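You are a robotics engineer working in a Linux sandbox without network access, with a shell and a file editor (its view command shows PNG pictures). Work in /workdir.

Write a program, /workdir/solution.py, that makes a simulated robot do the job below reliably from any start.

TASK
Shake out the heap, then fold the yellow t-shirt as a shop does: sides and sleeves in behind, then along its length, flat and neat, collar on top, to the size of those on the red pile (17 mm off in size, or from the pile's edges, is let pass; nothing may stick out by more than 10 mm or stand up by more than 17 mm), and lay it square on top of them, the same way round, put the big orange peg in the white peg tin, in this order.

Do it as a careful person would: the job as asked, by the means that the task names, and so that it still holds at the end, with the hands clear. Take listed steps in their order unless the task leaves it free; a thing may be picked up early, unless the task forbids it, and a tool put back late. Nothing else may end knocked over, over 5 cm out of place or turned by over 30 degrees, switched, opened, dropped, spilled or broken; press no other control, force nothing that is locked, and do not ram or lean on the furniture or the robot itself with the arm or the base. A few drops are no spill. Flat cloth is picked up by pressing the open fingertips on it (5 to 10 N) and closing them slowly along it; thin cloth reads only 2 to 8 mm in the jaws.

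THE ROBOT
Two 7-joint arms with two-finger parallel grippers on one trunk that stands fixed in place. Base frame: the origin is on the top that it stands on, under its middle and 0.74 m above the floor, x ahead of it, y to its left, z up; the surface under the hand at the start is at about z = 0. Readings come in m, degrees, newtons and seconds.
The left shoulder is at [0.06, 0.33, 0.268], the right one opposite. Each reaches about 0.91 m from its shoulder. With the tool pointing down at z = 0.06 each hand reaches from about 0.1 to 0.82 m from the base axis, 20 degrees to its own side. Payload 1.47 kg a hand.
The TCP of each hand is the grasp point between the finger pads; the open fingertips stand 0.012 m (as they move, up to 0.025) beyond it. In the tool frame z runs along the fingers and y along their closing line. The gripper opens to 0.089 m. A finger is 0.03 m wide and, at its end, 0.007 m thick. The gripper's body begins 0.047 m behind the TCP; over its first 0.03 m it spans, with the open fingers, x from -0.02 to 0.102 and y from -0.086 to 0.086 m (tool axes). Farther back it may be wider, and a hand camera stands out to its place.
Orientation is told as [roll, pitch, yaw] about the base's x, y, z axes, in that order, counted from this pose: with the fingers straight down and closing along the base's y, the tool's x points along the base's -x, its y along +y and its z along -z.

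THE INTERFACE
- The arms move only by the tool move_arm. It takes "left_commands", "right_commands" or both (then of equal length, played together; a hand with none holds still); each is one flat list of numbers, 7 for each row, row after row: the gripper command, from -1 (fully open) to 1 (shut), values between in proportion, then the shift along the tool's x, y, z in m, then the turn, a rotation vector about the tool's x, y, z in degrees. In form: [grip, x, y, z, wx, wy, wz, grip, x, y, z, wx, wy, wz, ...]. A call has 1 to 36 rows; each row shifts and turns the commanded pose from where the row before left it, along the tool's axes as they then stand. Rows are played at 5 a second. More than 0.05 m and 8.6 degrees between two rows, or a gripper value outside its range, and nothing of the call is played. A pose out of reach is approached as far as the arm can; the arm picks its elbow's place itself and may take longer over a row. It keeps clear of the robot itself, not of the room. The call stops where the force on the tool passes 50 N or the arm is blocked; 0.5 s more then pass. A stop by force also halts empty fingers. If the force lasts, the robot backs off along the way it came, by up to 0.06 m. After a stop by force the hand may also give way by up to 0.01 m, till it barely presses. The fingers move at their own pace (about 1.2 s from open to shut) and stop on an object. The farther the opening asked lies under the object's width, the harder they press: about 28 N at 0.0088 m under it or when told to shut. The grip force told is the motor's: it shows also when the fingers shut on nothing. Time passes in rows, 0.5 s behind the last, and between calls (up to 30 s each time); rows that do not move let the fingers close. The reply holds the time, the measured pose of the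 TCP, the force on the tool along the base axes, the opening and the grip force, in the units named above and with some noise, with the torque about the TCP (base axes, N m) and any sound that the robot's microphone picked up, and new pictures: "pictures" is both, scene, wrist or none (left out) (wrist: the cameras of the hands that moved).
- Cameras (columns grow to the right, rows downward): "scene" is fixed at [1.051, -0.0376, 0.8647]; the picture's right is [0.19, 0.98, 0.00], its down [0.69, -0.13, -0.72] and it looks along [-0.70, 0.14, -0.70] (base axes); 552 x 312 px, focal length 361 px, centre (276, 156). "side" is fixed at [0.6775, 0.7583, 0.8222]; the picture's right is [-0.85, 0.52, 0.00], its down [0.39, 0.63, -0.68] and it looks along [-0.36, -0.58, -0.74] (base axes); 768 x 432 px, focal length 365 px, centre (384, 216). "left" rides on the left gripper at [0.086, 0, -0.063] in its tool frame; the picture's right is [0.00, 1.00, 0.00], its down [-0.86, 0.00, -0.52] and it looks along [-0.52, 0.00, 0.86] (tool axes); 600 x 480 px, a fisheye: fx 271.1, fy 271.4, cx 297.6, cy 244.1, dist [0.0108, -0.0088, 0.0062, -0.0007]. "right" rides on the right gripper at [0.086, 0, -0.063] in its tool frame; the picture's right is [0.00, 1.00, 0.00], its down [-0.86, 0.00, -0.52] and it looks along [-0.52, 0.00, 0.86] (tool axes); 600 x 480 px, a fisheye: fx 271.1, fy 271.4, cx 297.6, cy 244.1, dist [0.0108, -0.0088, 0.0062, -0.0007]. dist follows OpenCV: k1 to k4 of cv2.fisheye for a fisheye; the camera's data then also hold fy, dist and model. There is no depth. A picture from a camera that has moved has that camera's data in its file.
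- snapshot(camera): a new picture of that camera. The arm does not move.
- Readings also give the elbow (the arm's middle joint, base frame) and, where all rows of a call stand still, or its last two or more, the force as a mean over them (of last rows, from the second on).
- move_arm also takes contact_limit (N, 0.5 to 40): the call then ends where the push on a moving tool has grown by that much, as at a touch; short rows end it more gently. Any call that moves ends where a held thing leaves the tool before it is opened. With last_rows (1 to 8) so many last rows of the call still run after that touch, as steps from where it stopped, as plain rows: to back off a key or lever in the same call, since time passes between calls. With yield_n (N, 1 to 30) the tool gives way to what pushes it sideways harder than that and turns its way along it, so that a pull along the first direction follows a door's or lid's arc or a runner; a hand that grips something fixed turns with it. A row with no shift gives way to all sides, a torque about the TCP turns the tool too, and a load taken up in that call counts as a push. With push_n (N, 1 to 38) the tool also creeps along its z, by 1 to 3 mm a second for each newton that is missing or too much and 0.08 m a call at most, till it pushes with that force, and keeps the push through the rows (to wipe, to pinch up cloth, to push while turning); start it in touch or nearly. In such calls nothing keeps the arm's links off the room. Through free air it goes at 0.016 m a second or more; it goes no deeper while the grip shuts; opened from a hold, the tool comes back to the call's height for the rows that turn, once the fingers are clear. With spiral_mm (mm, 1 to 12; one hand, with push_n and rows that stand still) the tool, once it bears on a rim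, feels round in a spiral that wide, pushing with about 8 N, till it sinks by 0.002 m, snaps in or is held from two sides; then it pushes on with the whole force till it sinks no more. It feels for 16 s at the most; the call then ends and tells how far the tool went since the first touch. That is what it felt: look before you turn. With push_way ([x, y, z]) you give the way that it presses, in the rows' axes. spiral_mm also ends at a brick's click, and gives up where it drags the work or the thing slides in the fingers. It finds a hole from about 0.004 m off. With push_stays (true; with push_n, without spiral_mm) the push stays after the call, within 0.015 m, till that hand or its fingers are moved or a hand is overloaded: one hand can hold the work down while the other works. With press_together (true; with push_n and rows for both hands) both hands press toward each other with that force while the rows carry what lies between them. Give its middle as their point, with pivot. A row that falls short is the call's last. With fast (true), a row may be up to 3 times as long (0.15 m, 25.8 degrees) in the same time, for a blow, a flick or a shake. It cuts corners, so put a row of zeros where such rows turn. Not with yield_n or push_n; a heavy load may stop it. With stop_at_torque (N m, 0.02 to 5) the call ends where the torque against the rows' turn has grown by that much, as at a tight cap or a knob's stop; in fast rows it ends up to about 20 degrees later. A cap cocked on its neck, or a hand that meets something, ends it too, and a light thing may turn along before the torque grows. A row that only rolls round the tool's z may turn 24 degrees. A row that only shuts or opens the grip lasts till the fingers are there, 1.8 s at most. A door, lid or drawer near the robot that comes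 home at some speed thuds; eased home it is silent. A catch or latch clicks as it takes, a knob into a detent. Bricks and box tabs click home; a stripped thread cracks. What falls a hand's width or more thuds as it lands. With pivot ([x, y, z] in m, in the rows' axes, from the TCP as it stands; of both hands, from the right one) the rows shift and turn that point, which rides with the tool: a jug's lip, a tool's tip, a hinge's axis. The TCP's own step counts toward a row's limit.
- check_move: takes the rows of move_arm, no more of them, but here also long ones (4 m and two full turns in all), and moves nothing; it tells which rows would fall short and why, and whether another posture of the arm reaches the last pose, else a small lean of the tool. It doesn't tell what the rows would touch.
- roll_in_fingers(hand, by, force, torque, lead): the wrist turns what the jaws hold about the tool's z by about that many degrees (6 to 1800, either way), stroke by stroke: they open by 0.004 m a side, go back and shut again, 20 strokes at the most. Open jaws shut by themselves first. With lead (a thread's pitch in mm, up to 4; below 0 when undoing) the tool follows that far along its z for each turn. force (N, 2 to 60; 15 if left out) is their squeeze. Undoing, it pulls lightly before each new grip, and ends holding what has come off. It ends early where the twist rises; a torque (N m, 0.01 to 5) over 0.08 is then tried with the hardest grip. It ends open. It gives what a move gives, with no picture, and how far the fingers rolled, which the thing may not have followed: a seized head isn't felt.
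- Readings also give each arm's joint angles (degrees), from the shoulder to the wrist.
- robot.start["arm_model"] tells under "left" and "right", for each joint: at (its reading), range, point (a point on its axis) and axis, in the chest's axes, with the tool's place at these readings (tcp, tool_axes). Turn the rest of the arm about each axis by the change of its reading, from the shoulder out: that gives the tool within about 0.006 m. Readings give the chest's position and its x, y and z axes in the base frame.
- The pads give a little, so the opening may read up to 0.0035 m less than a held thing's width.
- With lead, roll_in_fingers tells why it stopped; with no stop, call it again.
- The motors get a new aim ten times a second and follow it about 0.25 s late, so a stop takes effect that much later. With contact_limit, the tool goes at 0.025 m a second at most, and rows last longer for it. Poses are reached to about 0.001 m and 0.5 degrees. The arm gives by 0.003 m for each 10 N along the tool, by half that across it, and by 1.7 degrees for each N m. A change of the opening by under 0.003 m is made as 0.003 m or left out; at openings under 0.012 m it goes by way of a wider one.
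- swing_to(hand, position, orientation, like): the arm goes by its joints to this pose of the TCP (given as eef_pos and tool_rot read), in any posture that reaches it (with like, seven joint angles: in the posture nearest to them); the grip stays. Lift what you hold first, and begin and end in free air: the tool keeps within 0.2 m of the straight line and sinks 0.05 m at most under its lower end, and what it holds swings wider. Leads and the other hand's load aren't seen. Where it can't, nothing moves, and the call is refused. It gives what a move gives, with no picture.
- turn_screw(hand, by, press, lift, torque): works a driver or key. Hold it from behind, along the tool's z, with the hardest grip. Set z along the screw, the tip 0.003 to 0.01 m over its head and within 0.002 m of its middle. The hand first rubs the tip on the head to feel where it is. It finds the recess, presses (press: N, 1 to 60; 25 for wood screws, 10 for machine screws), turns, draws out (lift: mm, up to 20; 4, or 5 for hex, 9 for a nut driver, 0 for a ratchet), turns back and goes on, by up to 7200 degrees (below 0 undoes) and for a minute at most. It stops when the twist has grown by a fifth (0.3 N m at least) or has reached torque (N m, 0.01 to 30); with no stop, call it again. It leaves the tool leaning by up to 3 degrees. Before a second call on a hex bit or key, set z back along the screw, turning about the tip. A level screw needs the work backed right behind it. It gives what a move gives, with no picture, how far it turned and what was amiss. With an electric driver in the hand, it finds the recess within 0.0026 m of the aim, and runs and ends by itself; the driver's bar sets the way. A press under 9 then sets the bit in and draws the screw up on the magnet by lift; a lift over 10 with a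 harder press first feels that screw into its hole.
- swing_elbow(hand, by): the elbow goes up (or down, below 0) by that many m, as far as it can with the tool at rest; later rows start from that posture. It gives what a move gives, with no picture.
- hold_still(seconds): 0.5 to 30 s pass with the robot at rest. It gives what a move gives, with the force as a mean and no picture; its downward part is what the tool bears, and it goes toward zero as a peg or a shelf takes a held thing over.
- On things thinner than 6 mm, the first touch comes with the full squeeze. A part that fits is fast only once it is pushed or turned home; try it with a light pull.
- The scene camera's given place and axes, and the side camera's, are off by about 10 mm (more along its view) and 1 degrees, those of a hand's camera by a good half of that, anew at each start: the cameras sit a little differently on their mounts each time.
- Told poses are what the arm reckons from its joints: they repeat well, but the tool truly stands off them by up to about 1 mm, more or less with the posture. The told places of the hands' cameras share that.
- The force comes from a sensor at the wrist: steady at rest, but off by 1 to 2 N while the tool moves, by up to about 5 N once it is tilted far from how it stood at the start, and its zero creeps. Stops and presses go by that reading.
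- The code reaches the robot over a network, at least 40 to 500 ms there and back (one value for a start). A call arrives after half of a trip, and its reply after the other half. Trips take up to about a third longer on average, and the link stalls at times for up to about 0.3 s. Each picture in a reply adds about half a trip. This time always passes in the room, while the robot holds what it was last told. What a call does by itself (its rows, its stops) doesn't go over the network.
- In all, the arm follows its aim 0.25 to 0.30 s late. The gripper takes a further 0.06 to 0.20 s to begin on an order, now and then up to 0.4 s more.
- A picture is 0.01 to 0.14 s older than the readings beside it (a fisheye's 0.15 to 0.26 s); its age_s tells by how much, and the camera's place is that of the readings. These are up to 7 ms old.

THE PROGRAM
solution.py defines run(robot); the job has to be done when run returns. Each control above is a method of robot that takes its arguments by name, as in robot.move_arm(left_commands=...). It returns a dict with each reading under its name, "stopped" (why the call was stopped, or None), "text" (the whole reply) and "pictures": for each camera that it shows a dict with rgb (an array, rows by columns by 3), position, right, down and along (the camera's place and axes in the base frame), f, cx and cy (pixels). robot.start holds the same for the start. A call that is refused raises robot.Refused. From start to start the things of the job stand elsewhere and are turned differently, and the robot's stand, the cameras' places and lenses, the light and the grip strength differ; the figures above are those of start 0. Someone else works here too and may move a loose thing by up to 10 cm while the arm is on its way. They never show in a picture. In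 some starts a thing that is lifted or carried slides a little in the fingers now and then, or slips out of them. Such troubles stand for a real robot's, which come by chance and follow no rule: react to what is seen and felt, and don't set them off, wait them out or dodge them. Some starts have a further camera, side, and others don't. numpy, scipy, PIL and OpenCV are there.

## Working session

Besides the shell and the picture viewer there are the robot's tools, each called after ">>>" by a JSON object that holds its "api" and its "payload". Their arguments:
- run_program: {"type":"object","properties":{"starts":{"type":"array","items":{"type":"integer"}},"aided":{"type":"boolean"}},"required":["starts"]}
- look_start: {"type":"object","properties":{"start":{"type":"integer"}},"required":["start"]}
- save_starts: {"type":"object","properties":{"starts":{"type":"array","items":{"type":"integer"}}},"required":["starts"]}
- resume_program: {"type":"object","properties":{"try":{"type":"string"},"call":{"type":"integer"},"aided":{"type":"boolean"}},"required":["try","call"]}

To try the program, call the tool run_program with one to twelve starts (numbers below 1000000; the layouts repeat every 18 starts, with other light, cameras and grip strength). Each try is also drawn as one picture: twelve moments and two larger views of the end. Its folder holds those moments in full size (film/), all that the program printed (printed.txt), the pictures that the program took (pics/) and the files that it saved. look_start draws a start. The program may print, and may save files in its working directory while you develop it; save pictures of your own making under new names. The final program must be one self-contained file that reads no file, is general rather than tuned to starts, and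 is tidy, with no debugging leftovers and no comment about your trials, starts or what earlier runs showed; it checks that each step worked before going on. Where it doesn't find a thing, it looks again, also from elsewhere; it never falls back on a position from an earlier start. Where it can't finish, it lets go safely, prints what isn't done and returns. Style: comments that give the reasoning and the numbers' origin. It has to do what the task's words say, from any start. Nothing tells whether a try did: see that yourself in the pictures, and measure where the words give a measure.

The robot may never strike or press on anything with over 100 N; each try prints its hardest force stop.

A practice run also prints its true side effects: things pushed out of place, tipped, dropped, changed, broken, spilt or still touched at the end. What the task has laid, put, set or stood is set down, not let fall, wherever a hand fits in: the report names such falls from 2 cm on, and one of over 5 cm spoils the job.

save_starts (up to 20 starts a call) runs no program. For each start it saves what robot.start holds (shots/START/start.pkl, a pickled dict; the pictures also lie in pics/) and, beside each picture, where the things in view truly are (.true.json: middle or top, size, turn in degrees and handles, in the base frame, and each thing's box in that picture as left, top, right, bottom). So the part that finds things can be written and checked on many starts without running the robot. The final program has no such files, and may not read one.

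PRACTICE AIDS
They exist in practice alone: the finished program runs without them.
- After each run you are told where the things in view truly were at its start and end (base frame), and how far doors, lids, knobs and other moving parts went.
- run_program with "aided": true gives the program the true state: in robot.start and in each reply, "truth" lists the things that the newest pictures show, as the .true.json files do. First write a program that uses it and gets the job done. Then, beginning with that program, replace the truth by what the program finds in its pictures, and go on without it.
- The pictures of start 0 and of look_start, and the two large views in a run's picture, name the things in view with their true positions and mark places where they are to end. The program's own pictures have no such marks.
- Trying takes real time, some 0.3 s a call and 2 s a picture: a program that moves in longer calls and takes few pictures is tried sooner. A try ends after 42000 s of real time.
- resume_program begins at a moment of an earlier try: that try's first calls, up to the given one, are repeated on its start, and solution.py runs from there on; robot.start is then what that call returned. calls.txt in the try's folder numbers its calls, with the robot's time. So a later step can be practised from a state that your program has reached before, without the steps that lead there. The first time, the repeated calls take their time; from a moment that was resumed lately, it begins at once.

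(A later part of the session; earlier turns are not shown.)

>>> {"api": "run_program", "payload": {"starts": [6,3,17,24], "aided": true}}

```text
start 6: the program ran to its end; ended at 59 s after 27 calls; force stops 0; side effects: none; picture: runs/016_start6/film.png
truly, at the start (base frame, m): yellow t-shirt middle [0.579, 0.568, 0.032], its own corners (two of the hem, then the upper outer ends) [[0.5, 0.558, 0.001], [0.572, 0.571, 0.001], [0.635, 0.473, 0.001], [0.519, 0.641, 0.001]], the middle of its top edge [0.664, 0.551, 0.005], 21% lying open; big orange peg middle [0.312, -0.164, 0.008], turned -1.0 degrees; white peg tin top [0.39, -0.268, 0.004], turned 177.0 degrees; white peg tin middle [0.39, -0.268, 0.03], turned -93.0 degrees; teal swim shorts middle [0.595, -0.271, 0.031], its own corners (two of the hem, then the upper outer ends) [[0.552, -0.239, 0.001], [0.581, -0.351, 0.001], [0.628, -0.313, 0.004], [0.649, -0.279, 0.001]], the middle of its top edge [0.705, -0.294, 0.02], 24% lying open
truly, at the end (base frame, m): yellow t-shirt middle [0.579, 0.568, 0.032], its own corners (two of the hem, then the upper outer ends) [[0.5, 0.558, 0.001], [0.572, 0.571, 0.001], [0.635, 0.473, 0.001], [0.519, 0.641, 0.001]], the middle of its top edge [0.664, 0.551, 0.005], 21% lying open; big orange peg middle [0.312, -0.164, 0.008], turned -1.0 degrees; white peg tin top [0.39, -0.268, 0.004], turned 177.0 degrees; white peg tin middle [0.39, -0.268, 0.03], turned -93.0 degrees; teal swim shorts middle [0.595, -0.271, 0.031], its own corners (two of the hem, then the upper outer ends) [[0.552, -0.239, 0.001], [0.581, -0.351, 0.001], [0.628, -0.313, 0.004], [0.649, -0.279, 0.001]], the middle of its top edge [0.705, -0.294, 0.02], 24%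 lying open
hem 0.00 0.17 ok [[0.0, 0.0], [0.0, -0.0]]
hem 0.10 0.12 ok [[-0.0, 0.0], [-0.0, -0.0]]
hem 0.13 0.17 ok [[-0.0, 0.0], [-0.0, -0.0]]
hem -0.16 0.17 ok [[-0.0, -0.0], [0.0, -0.0]]
hem 0.08 0.16 ok [[-0.0, 0.0], [-0.0, -0.0]]
real 179 calls 27

start 3: the program ran to its end; ended at 88 s after 37 calls; force stops 0; side effects: none; picture: runs/016_start3/film.png
truly, at the start (base frame, m): yellow t-shirt middle [0.621, 0.594, 0.032], its own corners (two of the hem, then the upper outer ends) [[0.541, 0.592, 0.001], [0.614, 0.598, 0.001], [0.667, 0.494, 0.001], [0.568, 0.673, 0.001]], the middle of its top edge [0.704, 0.568, 0.005], 21% lying open; big orange peg middle [0.297, -0.214, 0.008], turned 7.0 degrees; white peg tin top [0.399, -0.333, 0.004], turned -173.0 degrees; folded red t-shirt middle [0.335, 0.575, 0.031], turned -90.0 degrees; folded red t-shirt middle [0.329, 0.58, 0.01], turned -93.0 degrees; white peg tin middle [0.399, -0.333, 0.03], turned -83.0 degrees; teal swim shorts middle [0.595, -0.321, 0.031], its own corners (two of the hem, then the upper outer ends) [[0.552, -0.289, 0.001], [0.581, -0.401, 0.001], [0.628, -0.363, 0.004], [0.649, -0.329, 0.001]], the middle of its top edge [0.705, -0.344, 0.02], 24% lying open
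truly, at the end (base frame, m): yellow t-shirt middle [0.621, 0.594, 0.032], its own corners (two of the hem, then the upper outer ends) [[0.541, 0.592, 0.001], [0.614, 0.598, 0.001], [0.667, 0.494, 0.001], [0.568, 0.673, 0.001]], the middle of its top edge [0.704, 0.568, 0.005], 21% lying open; big orange peg middle [0.297, -0.214, 0.008], turned 7.0 degrees; white peg tin top [0.399, -0.333, 0.004], turned -173.0 degrees; white peg tin middle [0.399, -0.333, 0.03], turned -83.0 degrees; teal swim shorts middle [0.595, -0.321, 0.031], its own corners (two of the hem, then the upper outer ends) [[0.552, -0.289, 0.001], [0.581, -0.401, 0.001], [0.628, -0.363, 0.004], [0.649, -0.329, 0.001]], the middle of its top edge [0.705, -0.344, 0.02], 24% lying open
ends 0.00 ok [[0.0, 0.0], [0.0, 0.0]]
ends 0.10 ok [[0.0, -0.0], [0.0, -0.0]]
ends 0.13 ok [[0.0, -0.0], [-0.0, 0.0]]
ends -0.16 ok [[0.0, 0.0], [0.0, -0.0]]
collar 0.10 ok [[-1.0, 2.0], [-0.0, 0.0]]
collar 0.13 ok [[-1.0, 1.0], [0.0, -0.0]]
collar -0.16 ok [[-0.0, 0.0], [-4.0, -3.0]]
real 285 calls 37

start 17: the program ran to its end; ended at 20 s after 9 calls; force stops 0; side effects: none; picture: runs/016_start17/film.png
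truly, at the start (base frame, m): yellow t-shirt middle [0.557, 0.663, 0.032], its own corners (two of the hem, then the upper outer ends) [[0.479, 0.651, 0.001], [0.55, 0.666, 0.001], [0.616, 0.57, 0.001], [0.495, 0.734, 0.001]], the middle of its top edge [0.643, 0.649, 0.005], 20% lying open; big orange peg middle [0.257, -0.135, 0.008], turned -9.0 degrees; white peg tin top [0.315, -0.302, 0.004], turned -172.0 degrees; folded red t-shirt middle [0.289, 0.621, 0.031], turned -61.0 degrees; folded red t-shirt middle [0.281, 0.623, 0.01], turned -64.0 degrees; teal swim shorts middle [0.545, -0.271, 0.031], its own corners (two of the hem, then the upper outer ends) [[0.502, -0.239, 0.001], [0.531, -0.351, 0.001], [0.578, -0.313, 0.004], [0.599, -0.278, 0.001]], the middle of its top edge [0.655, -0.294, 0.02], 24% lying open
truly, at the end (base frame, m): yellow t-shirt middle [0.557, 0.663, 0.032], its own corners (two of the hem, then the upper outer ends) [[0.479, 0.651, 0.001], [0.55, 0.666, 0.001], [0.616, 0.57, 0.001], [0.495, 0.734, 0.001]], the middle of its top edge [0.643, 0.649, 0.005], 20% lying open; big orange peg middle [0.257, -0.135, 0.008], turned -9.0 degrees; white peg tin top [0.315, -0.302, 0.004], turned -172.0 degrees; folded red t-shirt middle [0.289, 0.621, 0.031], turned -61.0 degrees; folded red t-shirt middle [0.281, 0.623, 0.01], turned -64.0 degrees; folded blue swim shorts middle [0.524, 0.314, -0.177], turned -89.0 degrees
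lay [0.35, 0.328] ok [[0.0, -0.0], [0.0, -0.0]]
ading
  File "solution.py", line 118, in call
    raise Setback(f"the robot refused a move: {refusal}") from refusal
<run_path>.Setback: the robot refused a move: it found no way there; nothing moved

real 62 calls 8

start 24: the program ran to its end; ended at 63 s after 25 calls; force stops 0; side effects: none; picture: runs/016_start24/film.png
truly, at the start (base frame, m): yellow t-shirt middle [0.578, 0.569, 0.032], its own corners (two of the hem, then the upper outer ends) [[0.5, 0.559, 0.001], [0.571, 0.572, 0.001], [0.634, 0.473, 0.001], [0.518, 0.641, 0.001]], the middle of its top edge [0.664, 0.552, 0.005], 21% lying open; big orange peg middle [0.312, -0.164, 0.008], turned -1.0 degrees; white peg tin top [0.39, -0.268, 0.004], turned 177.0 degrees; white peg tin middle [0.39, -0.268, 0.03], turned -93.0 degrees; teal swim shorts middle [0.595, -0.27, 0.031], its own corners (two of the hem, then the upper outer ends) [[0.552, -0.239, 0.001], [0.582, -0.351, 0.001], [0.628, -0.312, 0.004], [0.649, -0.278, 0.001]], the middle of its top edge [0.705, -0.294, 0.02], 24% lying open; folded red t-shirt middle [0.359, 0.661, 0.031], turned -92.0 degrees
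truly, at the end (base frame, m): yellow t-shirt middle [0.578, 0.569, 0.032], its own corners (two of the hem, then the upper outer ends) [[0.5, 0.559, 0.001], [0.571, 0.572, 0.001], [0.634, 0.473, 0.001], [0.518, 0.641, 0.001]], the middle of its top edge [0.664, 0.552, 0.005], 21% lying open; big orange peg middle [0.312, -0.164, 0.008], turned -1.0 degrees; white peg tin top [0.39, -0.268, 0.004], turned 177.0 degrees; white peg tin middle [0.39, -0.268, 0.03], turned -93.0 degrees; teal swim shorts middle [0.595, -0.27, 0.031], its own corners (two of the hem, then the upper outer ends) [[0.552, -0.239, 0.001], [0.582, -0.351, 0.001], [0.628, -0.312, 0.004], [0.649, -0.278, 0.001]], the middle of its top edge [0.705, -0.294, 0.02], 24% lying open
lay [0.294, 0.398] ok [[-2.0, -2.0], [0.0, -0.0]]
lay [0.294, 0.375] ok [[-2.0, -2.0], [-0.0, 0.0]]
lay [0.301, 0.196] ok [[-2.0, 1.0], [0.0, 0.0]]
lay [0.291, 0.216] ok [[-5.0, 1.0], [0.0, 0.0]]
real 196 calls 25
```

```bash
cd /workdir && grep -v '^   *File\|^    [a-z~^]' runs/016_start17/log.txt | cut -c1-260 | tail -n 32; echo; grep -B3 '  >' runs/016_start24/log.txt | cut -c1-250 | head -40; grep -A2 '^#[456] ' runs/016_start24/log.txt | cut -c1-200
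```

```text
#4 move_ _run_code/attempt t=13.5 (+2.6) real 9 
      l [0.349 0.394 0.096] yaw 74 lean [-0. -0.] F [0.5, 0.2, 0.5] o 0.0 q [2, -26, -15, 160, -9, 45, 68]
      r [0.314 0.273 0.096] yaw -106 lean [-0.  1.] F [-0.6, 0.0, -0.2] o 0.0 q [63, 42, 6, 74, -4, 63, 175]
#5 move_ _run_code/attempt t=15.3 (+1.8) real 5 
      l [0.281 0.415 0.06 ] yaw 74 lean [-0. -0.] F [0.5, 0.1, 0.3] o 0.0 q [-6, -36, -19, 173, -16, 42, 64]
      r [0.245 0.291 0.059] yaw -106 lean [ 0. -0.] F [0.0, 0.0, 0.1] o 0.0 q [80, 44, -9, 78, 7, 59, 175]
#6 move_ _run_code/attempt t=16.2 (+0.9) real 3 
      l [0.252 0.422 0.09 ] yaw 74 lean [ 0. -0.] F [0.4, 0.1, -0.3] o 0.0 q [-10, -51, -20, 174, -18, 56, 62]
      r [0.215 0.299 0.091] yaw 254 lean [ 0. -0.] F [0.1, 0.0, -0.1] o 0.0 q [88, 43, -16, 76, 12, 63, 175]
#7 move_ _run_code/attempt t=19.0 (+2.8) real 11 
      l [0.338 0.389 0.142] yaw 76 lean [-0.  0.] F [0.5, 0.3, 0.1] o 0.0 q [46, -55, -52, 154, -43, 73, 101]
      r [0.303 0.256 0.138] yaw 221 lean [-0.  0.] F [-0.3, 0.2, 0.0] o 0.0 q [110, 72, -90, 73, 73, 95, 175]
      > right hand out of reach, approached as far as the arm can: row 7 (row 7: joint 7 at its end (1 is at the shoulder); short by 0.012 m and 8.0 degrees)
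Traceback (most recent call last):
<run_path>.Setback: a hand fell short of its place

During handling of the above exception, another exception occurred:

Traceback (most recent call last):
Refused: it found no way there; nothing moved

The above exception was the direct cause of the following exception:

Traceback (most recent call last):
<run_path>.Setback: the robot refused a move: it found no way there; nothing moved

      r [ 0.38  -0.149  0.301] yaw -90 lean [-0. -0.] F [-0.4, -0.1, -0.3] o 0.0 q [24, -22, 4, 122, 1, 80, 118]
#18 swing attempt/raise_elbow t=46.0 (+1.3) real 4 
      l [0.38  0.15  0.299] yaw 90 lean [-0.  0.] F [0.2, -0.1, -0.1] o 0.0 q [62, -25, -26, 122, -11, 80, 130]
      > left hand out of reach, approached as far as the arm can: row 1
--
#23 move_ _run_code/attempt t=57.2 (+2.6) real 9 
      l [0.283 0.28  0.147] yaw 80 lean [0. 0.] F [-0.1, -0.1, -0.2] o 0.0 q [48, -58, -33, 164, -29, 72, 119]
      r [0.257 0.138 0.142] yaw 216 lean [0. 0.] F [-0.2, -0.2, 0.1] o 0.0 q [136, 52, -89, 110, 54, 76, 175]
      > right hand out of reach, approached as far as the arm can: row 8 (row 8: the arm would meet the robot's body; short by 0.01 m and 8.0 degrees)
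#4 move_ _run_code/attempt t=13.4 (+2.1) real 8 
      l [0.259 0.455 0.095] yaw 103 lean [ 0. -0.] F [0.1, -0.4, 0.2] o 0.0 q [-11, -45, -24, 170, -21, 54, 87]
      r [0.29  0.332 0.097] yaw -77 lean [0. 0.] F [0.2, -1.0, -0.8] o 0.0 q [61, 58, 22, 49, -19, 75, 155]
#5 move_ _run_code/attempt t=14.8 (+1.4) real 5 
      l [0.192 0.441 0.061] yaw 103 lean [-3. -2.] F [0.3, 0.0, 0.2] o 0.0 q [-22, -57, -26, 180, -26, 60, 81]
      r [0.22  0.315 0.059] yaw -77 lean [-0. -0.] F [0.0, -0.1, 0.5] o 0.0 q [60, 50, 25, 71, -21, 64, 164]
#6 move_ _run_code/attempt t=16.5 (+1.7) real 5 
      l [0.163 0.434 0.09 ] yaw 103 lean [-2. -2.] F [0.0, 0.0, -0.1] o 0.0 q [-23, -78, -30, 181, -28, 80, 80]
      r [0.193 0.309 0.09 ] yaw -77 lean [ 0. -0.] F [0.1, 0.1, 0.1] o 0.0 q [61, 46, 26, 74, -20, 65, 166]
```

```bash
cd /workdir && ls && cat tools/build.sh && wc -l src/* && cat src/p1_motion.py
```

```text
__pycache__
base.py
exp
job.py
old
pics
runs
shots
solution.py
src
start0
tools
view
vis.py
#!/bin/sh
# build.sh [dev suffix]: job.py from the parts; solution.py = job.py (+ dev suffix)
cd /workdir; cat src/p1_motion.py src/p2_vision.py src/p3_job.py > job.py
if [ -n "$1" ]; then cat job.py src/dev.py $1 > solution.py; fi
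   52 src/dev.py
  272 src/p1_motion.py
  363 src/p2_vision.py
  395 src/p3_job.py
 1082 total
"""Shake out a heaped t-shirt, fold it as a shop does, lay it on the red pile, put the peg in its tin.

Only the two hand cameras are used, since washing hangs in front of the fixed one. Lengths are in m and
angles in degrees, in the base frame, where the table top is z = 0.
"""
import cv2
import numpy as np
from scipy import ndimage
from scipy.spatial import cKDTree
from scipy.spatial.transform import Rotation

UP = np.array([0.0, 0.0, 1.0])
BOTH = ("left", "right")
SIDE = {"left": 1, "right": -1}
SIDES = np.array([1.0, -1.0])


class Setback(Exception):
    """A step did not come off. The hands let go, and the work goes on from a new look."""


def unit(v):
    return v / (np.linalg.norm(v, axis=-1, keepdims=True) + 1e-12)


def flat(v):
    """Points or directions of two or three numbers, laid into the table's plane."""
    v = np.asarray(v, float)
    return np.concatenate([v[..., :2], np.zeros(v.shape[:-1] + (1,))], axis=-1)


def heading(angle):
    angle = np.radians(angle)
    return np.stack([np.cos(angle), np.sin(angle), 0 * angle], axis=-1)


def azimuth(v):
    return np.degrees(np.arctan2(v[..., 1], v[..., 0]))


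def wrap(angle, period=360):
    return (angle + period / 2) % period - period / 2


def column(values):
    """One number for each hand, shaped so that it scales one vector for each hand."""
    return np.reshape(values, (-1, 1))


# ---------------------------------------------------------------------------------------------------------
# Moving. A pose is seven numbers: the place of the shut fingertips, the yaw (the azimuth of the hand's camera
# side), the lean (a level vector, as long as the angle by which the fingers point that way), and the gap.
# ---------------------------------------------------------------------------------------------------------

OPEN = 0.089          # the widest gap of the fingers
TIP = 0.0245          # shut fingertips stand this far beyond the TCP
WRIST = 0.27          # from the TCP back to the wrist, by the arm's model
WRIST_OFFSET = 0.076  # the model's sideways step from the wrist to the forearm
SPAN = (0.145, 0.638)  # from shoulder to forearm's end, a little inside what the elbow's range allows
WRIST_TURN = 160      # the last joint turns 170 degrees either way from the arm's azimuth; 10 are kept in hand
ROW_SHIFT, ROW_TURN = 0.049, 8.5
ROWS_A_CALL = 14
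SHOULDER = {hand: np.array([0.06, 0.33 * SIDE[hand], 0.268]) for hand in BOTH}
HAND_DOWN = np.diag([-1.0, 1.0, -1.0])  # the tool's axes at roll, pitch and yaw 0


def tip_rise(gap):
    """How much higher than shut ones the fingertips stand at this gap: they swing on links of 0.055 m."""
    return TIP + 0.030 - np.sqrt(0.055 ** 2 - (gap / 2 - 0.009) ** 2)


def tool_axes(yaw, lean):
    upright = np.column_stack([heading(yaw), np.cross(-UP, heading(yaw)), -UP])
    return Rotation.from_rotvec(np.cross(-UP, lean), degrees=True).as_matrix() @ upright


def tool_frame(hand, pose):
    """The TCP and the axes for a pose; the hand leans out or in as far as it must to reach it."""
    tip, lean = pose[:3], flat(pose[4:6])
    outward = unit(flat(tip - SHOULDER[hand]))
    for _ in range(100):
        axes = tool_axes(pose[3], lean)
        wrist = tip - (TIP + WRIST) * axes[:, 2] - SHOULDER[hand]
        along = wrist @ axes[:, 2]
        span = np.hypot(np.linalg.norm(wrist - along * axes[:, 2]) - WRIST_OFFSET, along)
        if SPAN[0] < span < SPAN[1]:
            break
        lean = lean + outward * (0.5 if span >= SPAN[1] else -0.5)
    return tip - TIP * axes[:, 2], axes


def row_between(old, new):
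    """The shift and the turn, in the old frame's axes, that lead from one tool frame to the next."""
    turn = Rotation.from_matrix(old[1].T @ new[1]).as_rotvec(degrees=True)
    return old[1].T @ (new[0] - old[0]), turn


def within_turn(hand, place, yaw):
    """The nearest yaw that the last joint can give at this place."""
    arm = azimuth(place - SHOULDER[hand])
    return np.clip(yaw, arm - WRIST_TURN, arm + WRIST_TURN)


class Arms:
    """The robot with its newest readings."""

    def __init__(self, robot):
        self.robot = robot
        self.reading = dict(robot.start)
        self.gap = {hand: OPEN for hand in BOTH}
        self.lean = {hand: np.zeros(2) for hand in BOTH}  # as last asked for, without what reach added to it

    def call(self, control, **arguments):
        try:
            reply = getattr(self.robot, control)(**arguments)
        except self.robot.Refused as refusal:
            self.reading.update(self.robot.hold_still(seconds=0.5))
            raise Setback(f"the robot refused a move: {refusal}") from refusal
        self.reading.update(reply)
        return reply

    def frame(self, hand):
        axes = Rotation.from_euler("xyz", self.reading[hand + "_tool_rot"], degrees=True).as_matrix()
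        return np.array(self.reading[hand + "_eef_pos"], float), axes @ HAND_DOWN

    def pose(self, hand):
        tcp, axes = self.frame(hand)
        tip = tcp + TIP * axes[:, 2]
        lean = unit(flat(axes[:, 2])) * np.degrees(np.arccos(np.clip(-axes[2, 2], -1, 1)))
        upright = Rotation.from_rotvec(np.cross(UP, lean), degrees=True).as_matrix() @ axes
        arm = azimuth(tip - SHOULDER[hand])
        return np.r_[tip, arm + wrap(azimuth(upright[:, 0]) - arm), lean[:2], self.gap[hand]]

    def opening(self, hand):
        return self.reading[hand + "_opening"]

    def swing(self, hand, at, yaw, lean):
        """Goes by the joints into the plain elbow-up posture, from which the yaw has its whole range."""
        tcp, axes = tool_frame(hand, np.r_[at, yaw, lean[:2]])
        arm = azimuth(tcp - SHOULDER[hand])
        like = [-SIDE[hand] * arm, -25, 0, 130, 0, 85, SIDE[hand] * (yaw - arm)]
        self.call("swing_to", hand=hand, position=tcp.tolist(), like=[float(q) for q in like],
                  orientation=Rotation.from_matrix(axes @ HAND_DOWN).as_euler("xyz", degrees=True).tolist())

    def raise_elbow(self, hand):
        """The elbow wanders sideways from move to move, and low down it soon is in the other joints' way."""
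        if abs(np.prod(np.sin(np.radians(self.reading[hand + "_joint angles"][1:3])))) > 0.17:
            self.call("swing_elbow", hand=hand, by=0.3)

    def move(self, *hands):
        return Move(self, hands)


class Move:
    """A path for one hand, or for two in step. Each argument is one value for all of them or one for each."""

    def __init__(self, arms, hands):
        self.arms, self.hands = arms, hands
        self.lean = np.array([arms.lean[hand] for hand in hands])
        self.restart()

    def restart(self):
        self.poses = [np.array([self.arms.pose(hand) for hand in self.hands])]
        self.frames = [[self.arms.frame(hand) for hand in self.hands]]

    @property
    def tip(self):
        return self.poses[-1][:, :3]

    @property
    def yaw(self):
        return self.poses[-1][:, 3]

    def to(self, at=None, yaw=None, lean=None, gap=None, rows=1, step=ROW_SHIFT):
        """Goes straight to a pose, in as many rows as the limits of a row ask for."""
        start, goal = self.poses[-1].copy(), self.poses[-1].copy()
        if at is not None:
            goal[:, :3] = at
        if yaw is not None:
            goal[:, 3] = yaw
        if lean is not None:
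            self.lean[:] = lean[..., :2]
        if at is not None or lean is not None:
            goal[:, 4:6] = self.lean
        if gap is not None:
            start[:, 6] = goal[:, 6] = gap
        far = max(np.linalg.norm((goal - start)[:, :3], axis=1).max() / step,
                  np.abs(goal - start)[:, 3].max() / ROW_TURN)
        least = max(rows, int(np.ceil(far)))
        for rows in range(least, least + 40):
            poses = np.linspace(start, goal, rows + 1)[1:]
            frames = [[tool_frame(hand, pose) for hand, pose in zip(self.hands, row)] for row in poses]
            steps = [row_between(old, new) for before, after in zip([self.frames[-1]] + frames, frames)
                     for old, new in zip(before, after)]
            if all(np.linalg.norm(shift) <= max(step, ROW_SHIFT) and np.linalg.norm(turn) <= ROW_TURN
                   for shift, turn in steps):
                self.poses += list(poses)
                self.frames += frames
                return self
        raise Setback("a place is out of reach")

    def by(self, shift, **options):
        return self.to(self.tip + shift, **options)

    def wait(self, rows=1):
        return self.to(rows=rows)

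    def play(self, pictures="none", rows_a_call=ROWS_A_CALL, **options):
        """Plays the rows so far and returns the last reply; the path then goes on from where the hands are."""
        count = len(self.poses) - 1
        for part in np.array_split(np.arange(count), -(-count // rows_a_call)):
            commands = {}
            for k, hand in enumerate(self.hands):
                rows = [np.r_[(1 - 2 * self.poses[i + 1][k, 6] / OPEN,
                               *row_between(self.frames[i][k], self.frames[i + 1][k]))] for i in part]
                commands[hand + "_commands"] = np.concatenate(rows).tolist()
                self.arms.gap[hand], self.arms.lean[hand] = self.poses[part[-1] + 1][k, 6], self.lean[k].copy()
            reply = self.arms.call("move_arm", pictures=pictures if part[-1] == count - 1 else "none",
                                   **commands, **options)
            if reply["stopped"] and "contact_limit" in options:
                break
            short = max(np.linalg.norm(self.arms.frame(hand)[0] - frame[0])
                        for hand, frame in zip(self.hands, self.frames[part[-1] + 1]))
            if reply["stopped"] or short > 0.02:
                raise Setback(reply["stopped"] or "a hand fell short of its place")
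        self.restart()
        return reply

    def pinch(self, edge, inward, yaw, inside=0.024, above=0.06, thickness=0.0, floor=0.0):
        """Takes a cloth's edge, one finger pressing it down at `inside` from the edge, the other beside it.

        The hand moves inward while it shuts: the inner finger stays put, and the outer one pushes the edge up
        against it. With `thickness` the hand leans so that the outer finger reaches the table and no layer
        slips under it; aiming 2 mm too deep makes the 5 to 10 N.
        """
        def lean(gap):
            return inward * np.degrees(np.arcsin(thickness / (max(gap, 0.01 + 1.5 * thickness) + 0.007)))

        gap = inside + 0.012
        middle = flat(edge) + inward * column(inside - gap / 2) + UP * (floor + max(thickness / 2 - 0.002, -thickness))
        self.to(middle + UP * above, yaw, lean(gap), gap).to(middle + UP * (0.016 + thickness))
        self.to(middle - UP * tip_rise(gap)).wait()
        rows = round(gap / 0.012)
        for k in range(rows):
            lower = tip_rise(max(0.02, gap * (1 - k / rows)))
            self.to(middle + inward * 0.4 * gap * (k + 1) / rows - UP * lower, None, lean(gap * (1 - (k + 1) / rows)), 0)
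        return self.wait()

    def fold_over(self, end, lean=0, turn=0):
        """Carries pinched cloth over to `end` on a tent-shaped way, on which the flap never pulls at its fold."""
        start, yaw, first = self.tip.copy(), self.yaw.copy(), flat(self.lean)
        half = np.linalg.norm(flat(end - start), axis=1, keepdims=True) / 2
        rows = max(6, int(np.ceil(half.max() / 0.013)), int(np.abs(turn).max() / 7.5))
        for k in np.arange(1, rows + 1) / rows:
            s = (k + (1 - np.cos(np.pi * k)) / 2) / 2
            height = half * (0.375 * np.sqrt(max(0, 1 - (2 * s - 1) ** 2)) + 0.45 * (1 - abs(2 * s - 1)))
            self.to(start + (end - start) * s + UP * (height + 0.004 * (k < 1)), yaw + turn * k,
                    first * (1 - k) + unit(flat(start - end)) * lean * k)
        return self

    def release(self, way, gap=0.03):
        """Opens, and strokes the bit that stood between the fingers flat along `way` before it rises."""
        self.to(gap=gap).by(way * 0.012 + UP * 0.003).by(way * 0.012 + UP * 0.008)
        return self.by(way * 0.006 + UP * 0.02).by(UP * 0.045)

    def check_hold(self):
        """Shut fingers read 0 when empty and at least 2 mm on cloth."""
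        for hand in self.hands:
            if self.arms.opening(hand) < 0.001:
                raise Setback(f"the {hand} hand holds nothing")
        return self
```

```bash
cd /workdir && cat src/p2_vision.py
```

```text
# ---------------------------------------------------------------------------------------------------------
# Seeing. Pictures are redrawn as maps of a level plane. What lies at that height is at the same place in all
# of them and what stands above it is not, so the part that all maps agree on is a thing's outline there.
# ---------------------------------------------------------------------------------------------------------

CAMERA_AT = np.array([0.086, 0.0, -0.063])  # the hand camera's place and axes in the tool frame
CAMERA_AXES = np.array([[0, 1, 0], [-0.856, 0, -0.517], [-0.517, 0, 0.856]]).T


class Grid:
    """A map of the table around a centre, with +x up and +y to the left."""

    def __init__(self, centre, half, cell):
        self.cell, self.corner = cell, np.asarray(centre[:2], float) + half
        self.shape = tuple(int(2 * h / cell) for h in np.broadcast_to(half, 2))

    def points(self, z):
        rows, columns = np.indices(self.shape, dtype=np.float32)
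        x, y = self.corner[0] - self.cell * rows, self.corner[1] - self.cell * columns
        return np.stack([x, y, 0 * x + z], axis=-1).astype(np.float32)

    def places(self, pixels):
        return flat(self.corner - self.cell * np.asarray(pixels, float)[..., ::-1])

    def pixels(self, places):
        return ((self.corner - places[..., :2]) / self.cell)[..., ::-1]


class View:
    """A hand camera's picture; `mount` is the shift and the turn by which the camera sits off its told place."""

    def __init__(self, picture, opening, mount):
        self.picture, self.opening = picture, opening
        told = np.array([picture["right"], picture["down"], picture["along"]], float).T
        self.at = np.array(picture["position"], float) + told @ mount[:3]
        self.axes = told @ Rotation.from_rotvec(mount[3:]).as_matrix()
        # Usable is the lens's circle above the gripper's body, less the two fingers and their links.
        self.clear = np.zeros(picture["rgb"].shape[:2], np.uint8)
        cv2.circle(self.clear, (int(picture["cx"]), int(picture["cy"])), 285, 1, -1)
        self.clear[405:] = 0
        end = TIP + 0.006 - tip_rise(opening)
        finger = ((-0.008, end), (0.014, end), (-0.008, -0.035), (0.04, -0.035), (0.06, -0.06))
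        for side in SIDES:
            box = np.array([(x, side * (opening / 2 + y), z) for x in (-0.022, 0.022) for y, z in finger])
            shape = self.lens((box - CAMERA_AT) @ CAMERA_AXES).astype(np.int32)
            cv2.fillConvexPoly(self.clear, cv2.convexHull(shape), 0)

    def lens(self, rays):
        """OpenCV's fisheye model; rays more than 80 degrees off the axis go outside the picture."""
        picture, k = self.picture, self.picture["dist"]
        radius = np.hypot(rays[..., 0], rays[..., 1]) + 1e-9
        angle = np.arctan2(radius, rays[..., 2])
        bent = angle * np.polyval([k[3], k[2], k[1], k[0], 1], angle ** 2)
        scale = np.where(angle < 1.4, bent, 10) / radius
        return np.stack([picture["cx"] + picture["f"] * rays[..., 0] * scale,
                         picture["cy"] + picture["fy"] * rays[..., 1] * scale], axis=-1).astype(np.float32)

    def onto(self, grid, z):
        """The map of the plane at height z, and where it is seen no flatter than about 25 degrees."""
        rays = grid.points(z) - self.at.astype(np.float32)
        pixels = self.lens(rays @ self.axes.astype(np.float32))
        seen = cv2.remap(self.clear, pixels, None, cv2.INTER_NEAREST) > 0
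        seen &= np.linalg.norm(rays, axis=-1) < 2.3 * (self.at[2] - z)
        return cv2.remap(self.picture["rgb"], pixels, None, cv2.INTER_LINEAR), seen


def hsv(rgb):
    """Hue in degrees, saturation and value from 0 to 1, after the picture's grain is smoothed away."""
    return cv2.split(cv2.cvtColor(cv2.GaussianBlur(rgb, (0, 0), 0.7).astype(np.float32) / 255, cv2.COLOR_RGB2HSV))


# The hues' limits lie between neighbours: pile 0 to 11, peg 12 to 30, shirt 37 to 49, table 87 to 159.
def yellow(hue, saturation, value):
    """Sunlight bleaches the shirt and clips its red; the table's shadows beside it take on a dark olive."""
    return ((hue > 33) & (hue < np.where(value > 0.95, 64, 56)) & (value > 0.18)
            & (saturation > np.interp(value, [0.6, 0.9, 1.0], [0.45, 0.24, 0.14])))


def green(hue, saturation, _):
    return (hue > 70) & (hue < 170) & (saturation > 0.04)


def red(hue, saturation, value):
    return ((hue < 15) | (hue > 335)) & (saturation > 0.3) & (value > 0.18)


def orange(hue, saturation, value):
    return (hue > 8) & (hue < 36) & (saturation > 0.38) & (value > 0.18)


def pale(hue, saturation, _):
    return (saturation < 0.12) | ((saturation < 0.33) & (hue < 80))


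def neither_shirt_nor_table(hue, saturation, value):
    return ((hue < 28) | (hue > 172)) & (saturation > 0.4) & (value > 0.18)


def morph(mask, operation, radius):
    kernel = cv2.getStructuringElement(cv2.MORPH_ELLIPSE, (2 * radius + 1, 2 * radius + 1))
    return cv2.morphologyEx(mask.astype(np.uint8), operation, kernel) > 0


def agreement(views, grid, z, colour):
    """For each cell, the share of the views that show it in this colour, among those that see it."""
    votes, voters = np.zeros(grid.shape), np.zeros(grid.shape)
    for view in views:
        rgb, seen = view.onto(grid, z)
        votes += colour(*hsv(rgb)) & seen
        voters += seen
    return votes / np.maximum(voters, 1)


def camera_mount(views, centre):
    """How a camera sits on its mount: the correction at which the table's grain matches in all its views.

    The told place is some 5 mm and 0.5 degrees off, which would cost up to 10 mm on the table. This is a
    Gauss-Newton fit from coarse to fine, on maps freed of shading, held near the told place by a weak prior.
    """
    grid = Grid(centre, np.array([0.30, 0.36]), 0.002)
    prior = 20 * np.diag([0.006 ** -2] * 3 + [0.01 ** -2] * 3)
    mount = np.zeros(6)
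    for blur, stride in ((4, 3), (4, 3), (2.5, 2), (1.5, 2), (1, 1)):
        maps = []
        for view in (View(told.picture, told.opening, mount) for told in views):
            rgb, seen = view.onto(grid, 0.0)
            seen &= morph(morph(green(*hsv(rgb)), cv2.MORPH_CLOSE, 3), cv2.MORPH_ERODE, 3)
            weight = seen.astype(np.float32)

            def smooth(image, sigma):
                return (cv2.GaussianBlur(image * weight, (0, 0), sigma)
                        / (cv2.GaussianBlur(weight, (0, 0), sigma) + 1e-6))

            grain = np.log(rgb[..., 1].astype(np.float32) + 12)
            grain = smooth(grain, blur) - smooth(grain, 2.5 * blur)
            grain /= np.sqrt(smooth(grain ** 2, 5 * blur) + 1e-4)
            some = np.s_[::stride, ::stride]
            dx, dy = (-slope[some] / grid.cell for slope in np.gradient(grain))
            rays = grid.points(0.0)[some] - view.at
            normal = np.stack([dx, dy, -(dx * rays[..., 0] + dy * rays[..., 1]) / rays[..., 2]], axis=-1)
            effect = np.concatenate([normal @ view.axes, np.cross(rays, normal) @ view.axes], axis=-1)
            maps.append((grain[some], morph(seen, cv2.MORPH_ERODE, int(blur) + 1)[some], effect))
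        pairs = [(a, b, a[1] & b[1]) for i, a in enumerate(maps) for b in maps[:i]]
        effects = np.concatenate([a[2][both] - b[2][both] for a, b, both in pairs])
        errors = np.concatenate([a[0][both] - b[0][both] for a, b, both in pairs])
        weighted = effects.T / (1 + (errors / 0.8) ** 2)
        mount = mount + np.linalg.solve(weighted @ effects + prior, 1.5 * weighted @ errors - prior @ mount)
    return mount


def polyline(corners, spacing):
    """Evenly spaced points along the straight pieces between the corners."""
    corners = np.asarray(corners, float)
    length = np.r_[0, np.cumsum(np.linalg.norm(np.diff(corners, axis=0), axis=1))]
    steps = np.linspace(0, length[-1], max(2, round(length[-1] / spacing) + 1))
    return np.column_stack([np.interp(steps, length, values) for values in corners.T])


class Outline:
    """The edge of a patch on a map, as points 2 mm apart that run anticlockwise."""

    SPACING = 0.002

    def __init__(self, contour, grid):
        points = grid.places(contour[:, 0])
        points = ndimage.gaussian_filter1d(points, 1.5, axis=0, mode="wrap")
        points = polyline(np.vstack([points, points[:1]]), self.SPACING)[:-1]
        slices = np.cross(points, np.roll(points, -1, axis=0))[:, 2] / 2
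        self.centre = slices @ (points + np.roll(points, -1, axis=0)) / 3 / slices.sum()
        self.area = abs(slices.sum())
        self.points = points if slices.sum() > 0 else points[::-1]
        self.normals = unit(np.cross(np.roll(self.points, -3, axis=0) - np.roll(self.points, 3, axis=0), UP))
        self.tree = cKDTree(self.points)

    def distance(self, places):
        return self.tree.query(places)[0]

    def corners(self, leg=0.03):
        """The outward corners as (place, inward direction, turn), judged over legs of this length."""
        k = round(leg / self.SPACING)
        before = unit(self.points - np.roll(self.points, k, axis=0))
        after = unit(np.roll(self.points, -k, axis=0) - self.points)
        turn = wrap(azimuth(after) - azimuth(before))
        peaks = (turn > 45) & (turn == ndimage.maximum_filter1d(turn, 2 * k + 1, mode="wrap"))
        return [(self.points[i], unit(after[i] - before[i]), turn[i]) for i in np.flatnonzero(peaks)]

    def farthest_corner(self, way):
        """The corner that lies farthest along `way`; a right angle counts for 2 cm more than a blunt one."""
        corners = self.corners() or [(p, unit(self.centre - p), 45) for p in self.points]
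        return max(corners, key=lambda corner: corner[0] @ way + 0.02 * min(corner[2], 90) / 45)[:2]

    def box(self):
        """The smallest rectangle round it, as its centre, its long axis, its length and its width."""
        corners = flat(cv2.boxPoints(cv2.minAreaRect(self.points[:, :2].astype(np.float32))))
        short, long = sorted([corners[1] - corners[0], corners[2] - corners[1]], key=np.linalg.norm)
        return corners.mean(axis=0), unit(long), np.linalg.norm(long), np.linalg.norm(short)

    def fit(self, model, frame):
        """Slides a frame till the model's (u, v) points lie on the outline; returns it and their misses."""
        for _ in range(15):
            places = frame.place(*model.T)
            miss, nearest = self.tree.query(places)
            normals, pivot = self.normals[nearest], places.mean(axis=0)
            effects = np.column_stack([normals[:, :2], np.cross(places - pivot, normals)[:, 2]])
            weighted = effects.T / (1 + (miss / 0.005) ** 2)
            errors = np.sum((self.points[nearest] - places) * normals, axis=1)
            change = np.linalg.solve(weighted @ effects + np.diag([0.1, 0.1, 0.001]), weighted @ errors)
            turn = Rotation.from_rotvec(UP * change[2])
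            frame = Frame(pivot + turn.apply(frame.origin - pivot) + flat(change), turn.apply(frame.down))
        return frame, self.distance(frame.place(*model.T))


def outlines(mask, grid, least_area):
    """The patches of a mask, largest first."""
    contours, _ = cv2.findContours(mask.astype(np.uint8), cv2.RETR_EXTERNAL, cv2.CHAIN_APPROX_NONE)
    found = [Outline(c, grid) for c in contours if cv2.contourArea(c) * grid.cell ** 2 > least_area]
    return sorted(found, key=lambda outline: -outline.area)


class Frame:
    """A shirt's own measures: v runs from the collar's points down its length, u across it."""

    def __init__(self, origin, down):
        self.origin, self.down = flat(origin), unit(flat(down))
        self.across = np.cross(UP, self.down)

    def place(self, u, v):
        return self.origin + np.multiply.outer(u, self.across) + np.multiply.outer(v, self.down)

    def measures(self, places):
        return (places - self.origin) @ self.across, (places - self.origin) @ self.down


class Table:
    """The top's outline: the hull of the green planks, which also spans their sunlit and covered parts."""

    def __init__(self, views):
        grid = Grid([0.4, 0.0], np.array([0.55, 1.1]), 0.004)
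        planks = morph(agreement(views, grid, 0.0, green) > 0.6, cv2.MORPH_CLOSE, 3)
        found = outlines(morph(planks, cv2.MORPH_OPEN, 2), grid, 0.2)
        if not found:
            raise Setback("the table is not in sight")
        self.corners = flat(cv2.boxPoints(cv2.minAreaRect(found[0].points[:, :2].astype(np.float32))))
        self.far_edge = np.sort(self.corners[:, 0])[2]

    def patches(self, views, grid, z, colour, least_area, share=0.85, beyond=0.0):
        """The outlines of one colour at height z, leaving out the floor and the wood past the table's edge."""
        top = np.zeros(grid.shape, np.uint8)
        corners = self.corners + np.sign(self.corners - self.corners.mean(axis=0)) * beyond
        cv2.fillConvexPoly(top, grid.pixels(corners).round().astype(np.int32), 1)
        mask = (agreement(views, grid, z, colour) > share) & (top > 0)
        return outlines(morph(morph(mask, cv2.MORPH_CLOSE, 2), cv2.MORPH_OPEN, 2), grid, least_area)


# The t-shirt as it lies flat: its length, the width of its hem, and its top edge from shoulder to shoulder.
SHIRT_LENGTH, HEM_WIDTH = 0.42, 0.318
SHOULDERS = polyline([(-0.135, 0.047), (-0.051, 0), (-0.028, 0.011), (0, 0.014),
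                      (0.028, 0.011), (0.051, 0), (0.135, 0.047)], 0.005)
PILE_TOP = 0.042  # two folded shirts of 21 mm
TIN_RADIUS, TIN_HEIGHT = 0.045, 0.06
PEG_LENGTH, PEG_HEIGHT = 0.068, 0.016


def find_hem(outline):
    """The hem's corners, left one first, and the way up the shirt; None if no edge passes for the hem.

    No other edge of the shirt is a third of a metre long with a straight side square to it at both ends.
    """
    best, least = None, 0.0138
    corners = [corner[0] for corner in outline.corners()]
    for a in corners:
        for b in corners:
            inward = np.cross(UP, unit(b - a))
            if not 0.78 < np.linalg.norm(b - a) / HEM_WIDTH < 1.15 or (outline.centre - a) @ inward < 0.06:
                continue
            # A hem may be cut askew by 8 degrees.
            sides = [0.12 * heading(azimuth(inward) + skew) for skew in (-6, 0, 6)]
            miss = min(max(outline.distance(polyline(edge, 0.005)).mean()
                           for edge in ((a, b), (a, a + side), (b, b + side))) for side in sides)
            if miss < least:
                best, least = (np.array(sorted([a, b], key=lambda p: -p[1])), inward), miss
    return best


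def find_flat_shirt(outline, hem):
    """The shirt's frame if it lies flat: collar and shoulders whole, square to the sides and at full length."""
    corners, inward = hem
    middle = corners.mean(axis=0)
    sides = [outline.points[outline.tree.query(corner + 0.15 * inward)[1]] - corner for corner in corners]
    along = Frame(middle, -sum(sides))
    u, v = along.measures(outline.points)
    top, miss = outline.fit(SHOULDERS, Frame(along.place(0, v[np.abs(u) < 0.08].min()), along.down))
    shirt = Frame(top.origin, middle - top.origin)
    skew = max(abs(wrap(azimuth(way) - azimuth(shirt.down))) for way in (top.down, along.down))
    whole = abs(np.linalg.norm(middle - top.origin) / SHIRT_LENGTH - 1) < 0.12
    return shirt if whole and skew < 7 and miss.mean() < 0.005 and miss.max() < 0.02 else None


class Packet:
    """A folded shirt: its frame with the origin amid the collar end, its size and its middle."""

    def __init__(self, outline, down=None):
        centre, axis, length, _ = outline.box()
        if down is None:
            collar = SHOULDERS[np.abs(SHOULDERS[:, 0]) < 0.075]
            down = min((axis, -axis), key=lambda way: outline.fit(
                collar, Frame(centre - way * length / 2, way))[1].mean())
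        if abs(axis @ down) < 0.7:
            axis = np.cross(axis, UP)
        frame = Frame(centre, axis * np.sign(axis @ down))
        # The two long sides give a finer direction than the box, which any one bump tilts.
        for _ in range(2):
            u, v = frame.measures(outline.points)
            sides = [(side * u > 0.04) & (np.abs(v - 0.01) < 0.07) for side in SIDES]
            if min(side.sum() for side in sides) < 5:
                raise Setback("what should be a folded shirt has no straight sides")
            slope, middle = np.mean([np.polyfit(v[side], u[side], 1) for side in sides], axis=0)
            frame = Frame(frame.place(middle, 0), frame.down + slope * frame.across)
        u, v = frame.measures(outline.points)
        self.outline, self.frame = outline, Frame(frame.place(0, v.min()), frame.down)
        self.width = np.median(u[sides[0]]) - np.median(u[sides[1]])
        end = v[(v > 0) & (np.abs(u) < 0.07)]
        self.length = np.median(end) - v.min()
        self.centre = self.frame.place(0, self.length / 2)
        self.sticks_out = max(np.abs(u).max() - self.width / 2, v.max() - np.median(end))


def find_tin(views, grid, table):
    """The tin's middle, where a pale disc ends in a bright rim at the tin's height; None if there is none."""
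    reach = int((TIN_RADIUS + 0.012) / grid.cell)
    radius = np.hypot(*np.mgrid[-reach:reach + 1, -reach:reach + 1]) * grid.cell - TIN_RADIUS

    def mean_over(image, low, high):
        ring = ((radius > low) & (radius <= high)).astype(np.float32)
        return cv2.filter2D(image.astype(np.float32), -1, ring / ring.sum())

    rim, voters = np.zeros(grid.shape), np.zeros(grid.shape)
    for view in views:
        rgb, seen = view.onto(grid, TIN_HEIGHT)
        # White differs most from the green planks in red.
        brightness = np.log(rgb[..., 0] + 20.0)
        whole = mean_over(seen, -1, 0.006) > 0.97
        rim += whole * (mean_over(brightness, -0.004, 0) - mean_over(brightness, 0.001, 0.006))
        voters += whole
    disc = mean_over(agreement(views, grid, TIN_HEIGHT, pale), -1, -0.002)
    # The arms' own feet, which are white and round too, stand behind x = 0.15.
    points = grid.points(0.0)
    on_table = ((points[..., :2] > table.corners.min(axis=0)[:2] + 0.03)
                & (points[..., :2] < table.corners.max(axis=0)[:2] - 0.03)).all(axis=-1) & (points[..., 0] > 0.17)
    score = rim / np.maximum(voters, 1) * (disc > 0.6) * on_table
    best = np.unravel_index(score.argmax(), grid.shape)
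    return grid.places(best[::-1]) if score[best] > 0.15 else None


def find_peg(views, grid, table):
    """The peg's middle and long axis; None if nothing orange has its size."""
    for outline in table.patches(views, grid, PEG_HEIGHT * 0.75, orange, 0.0003, share=0.6, beyond=-0.008):
        centre, axis, length, width = outline.box()
        if abs(length - PEG_LENGTH) < 0.02 and 0.009 < width < 0.034:
            return centre, axis
    return None
```

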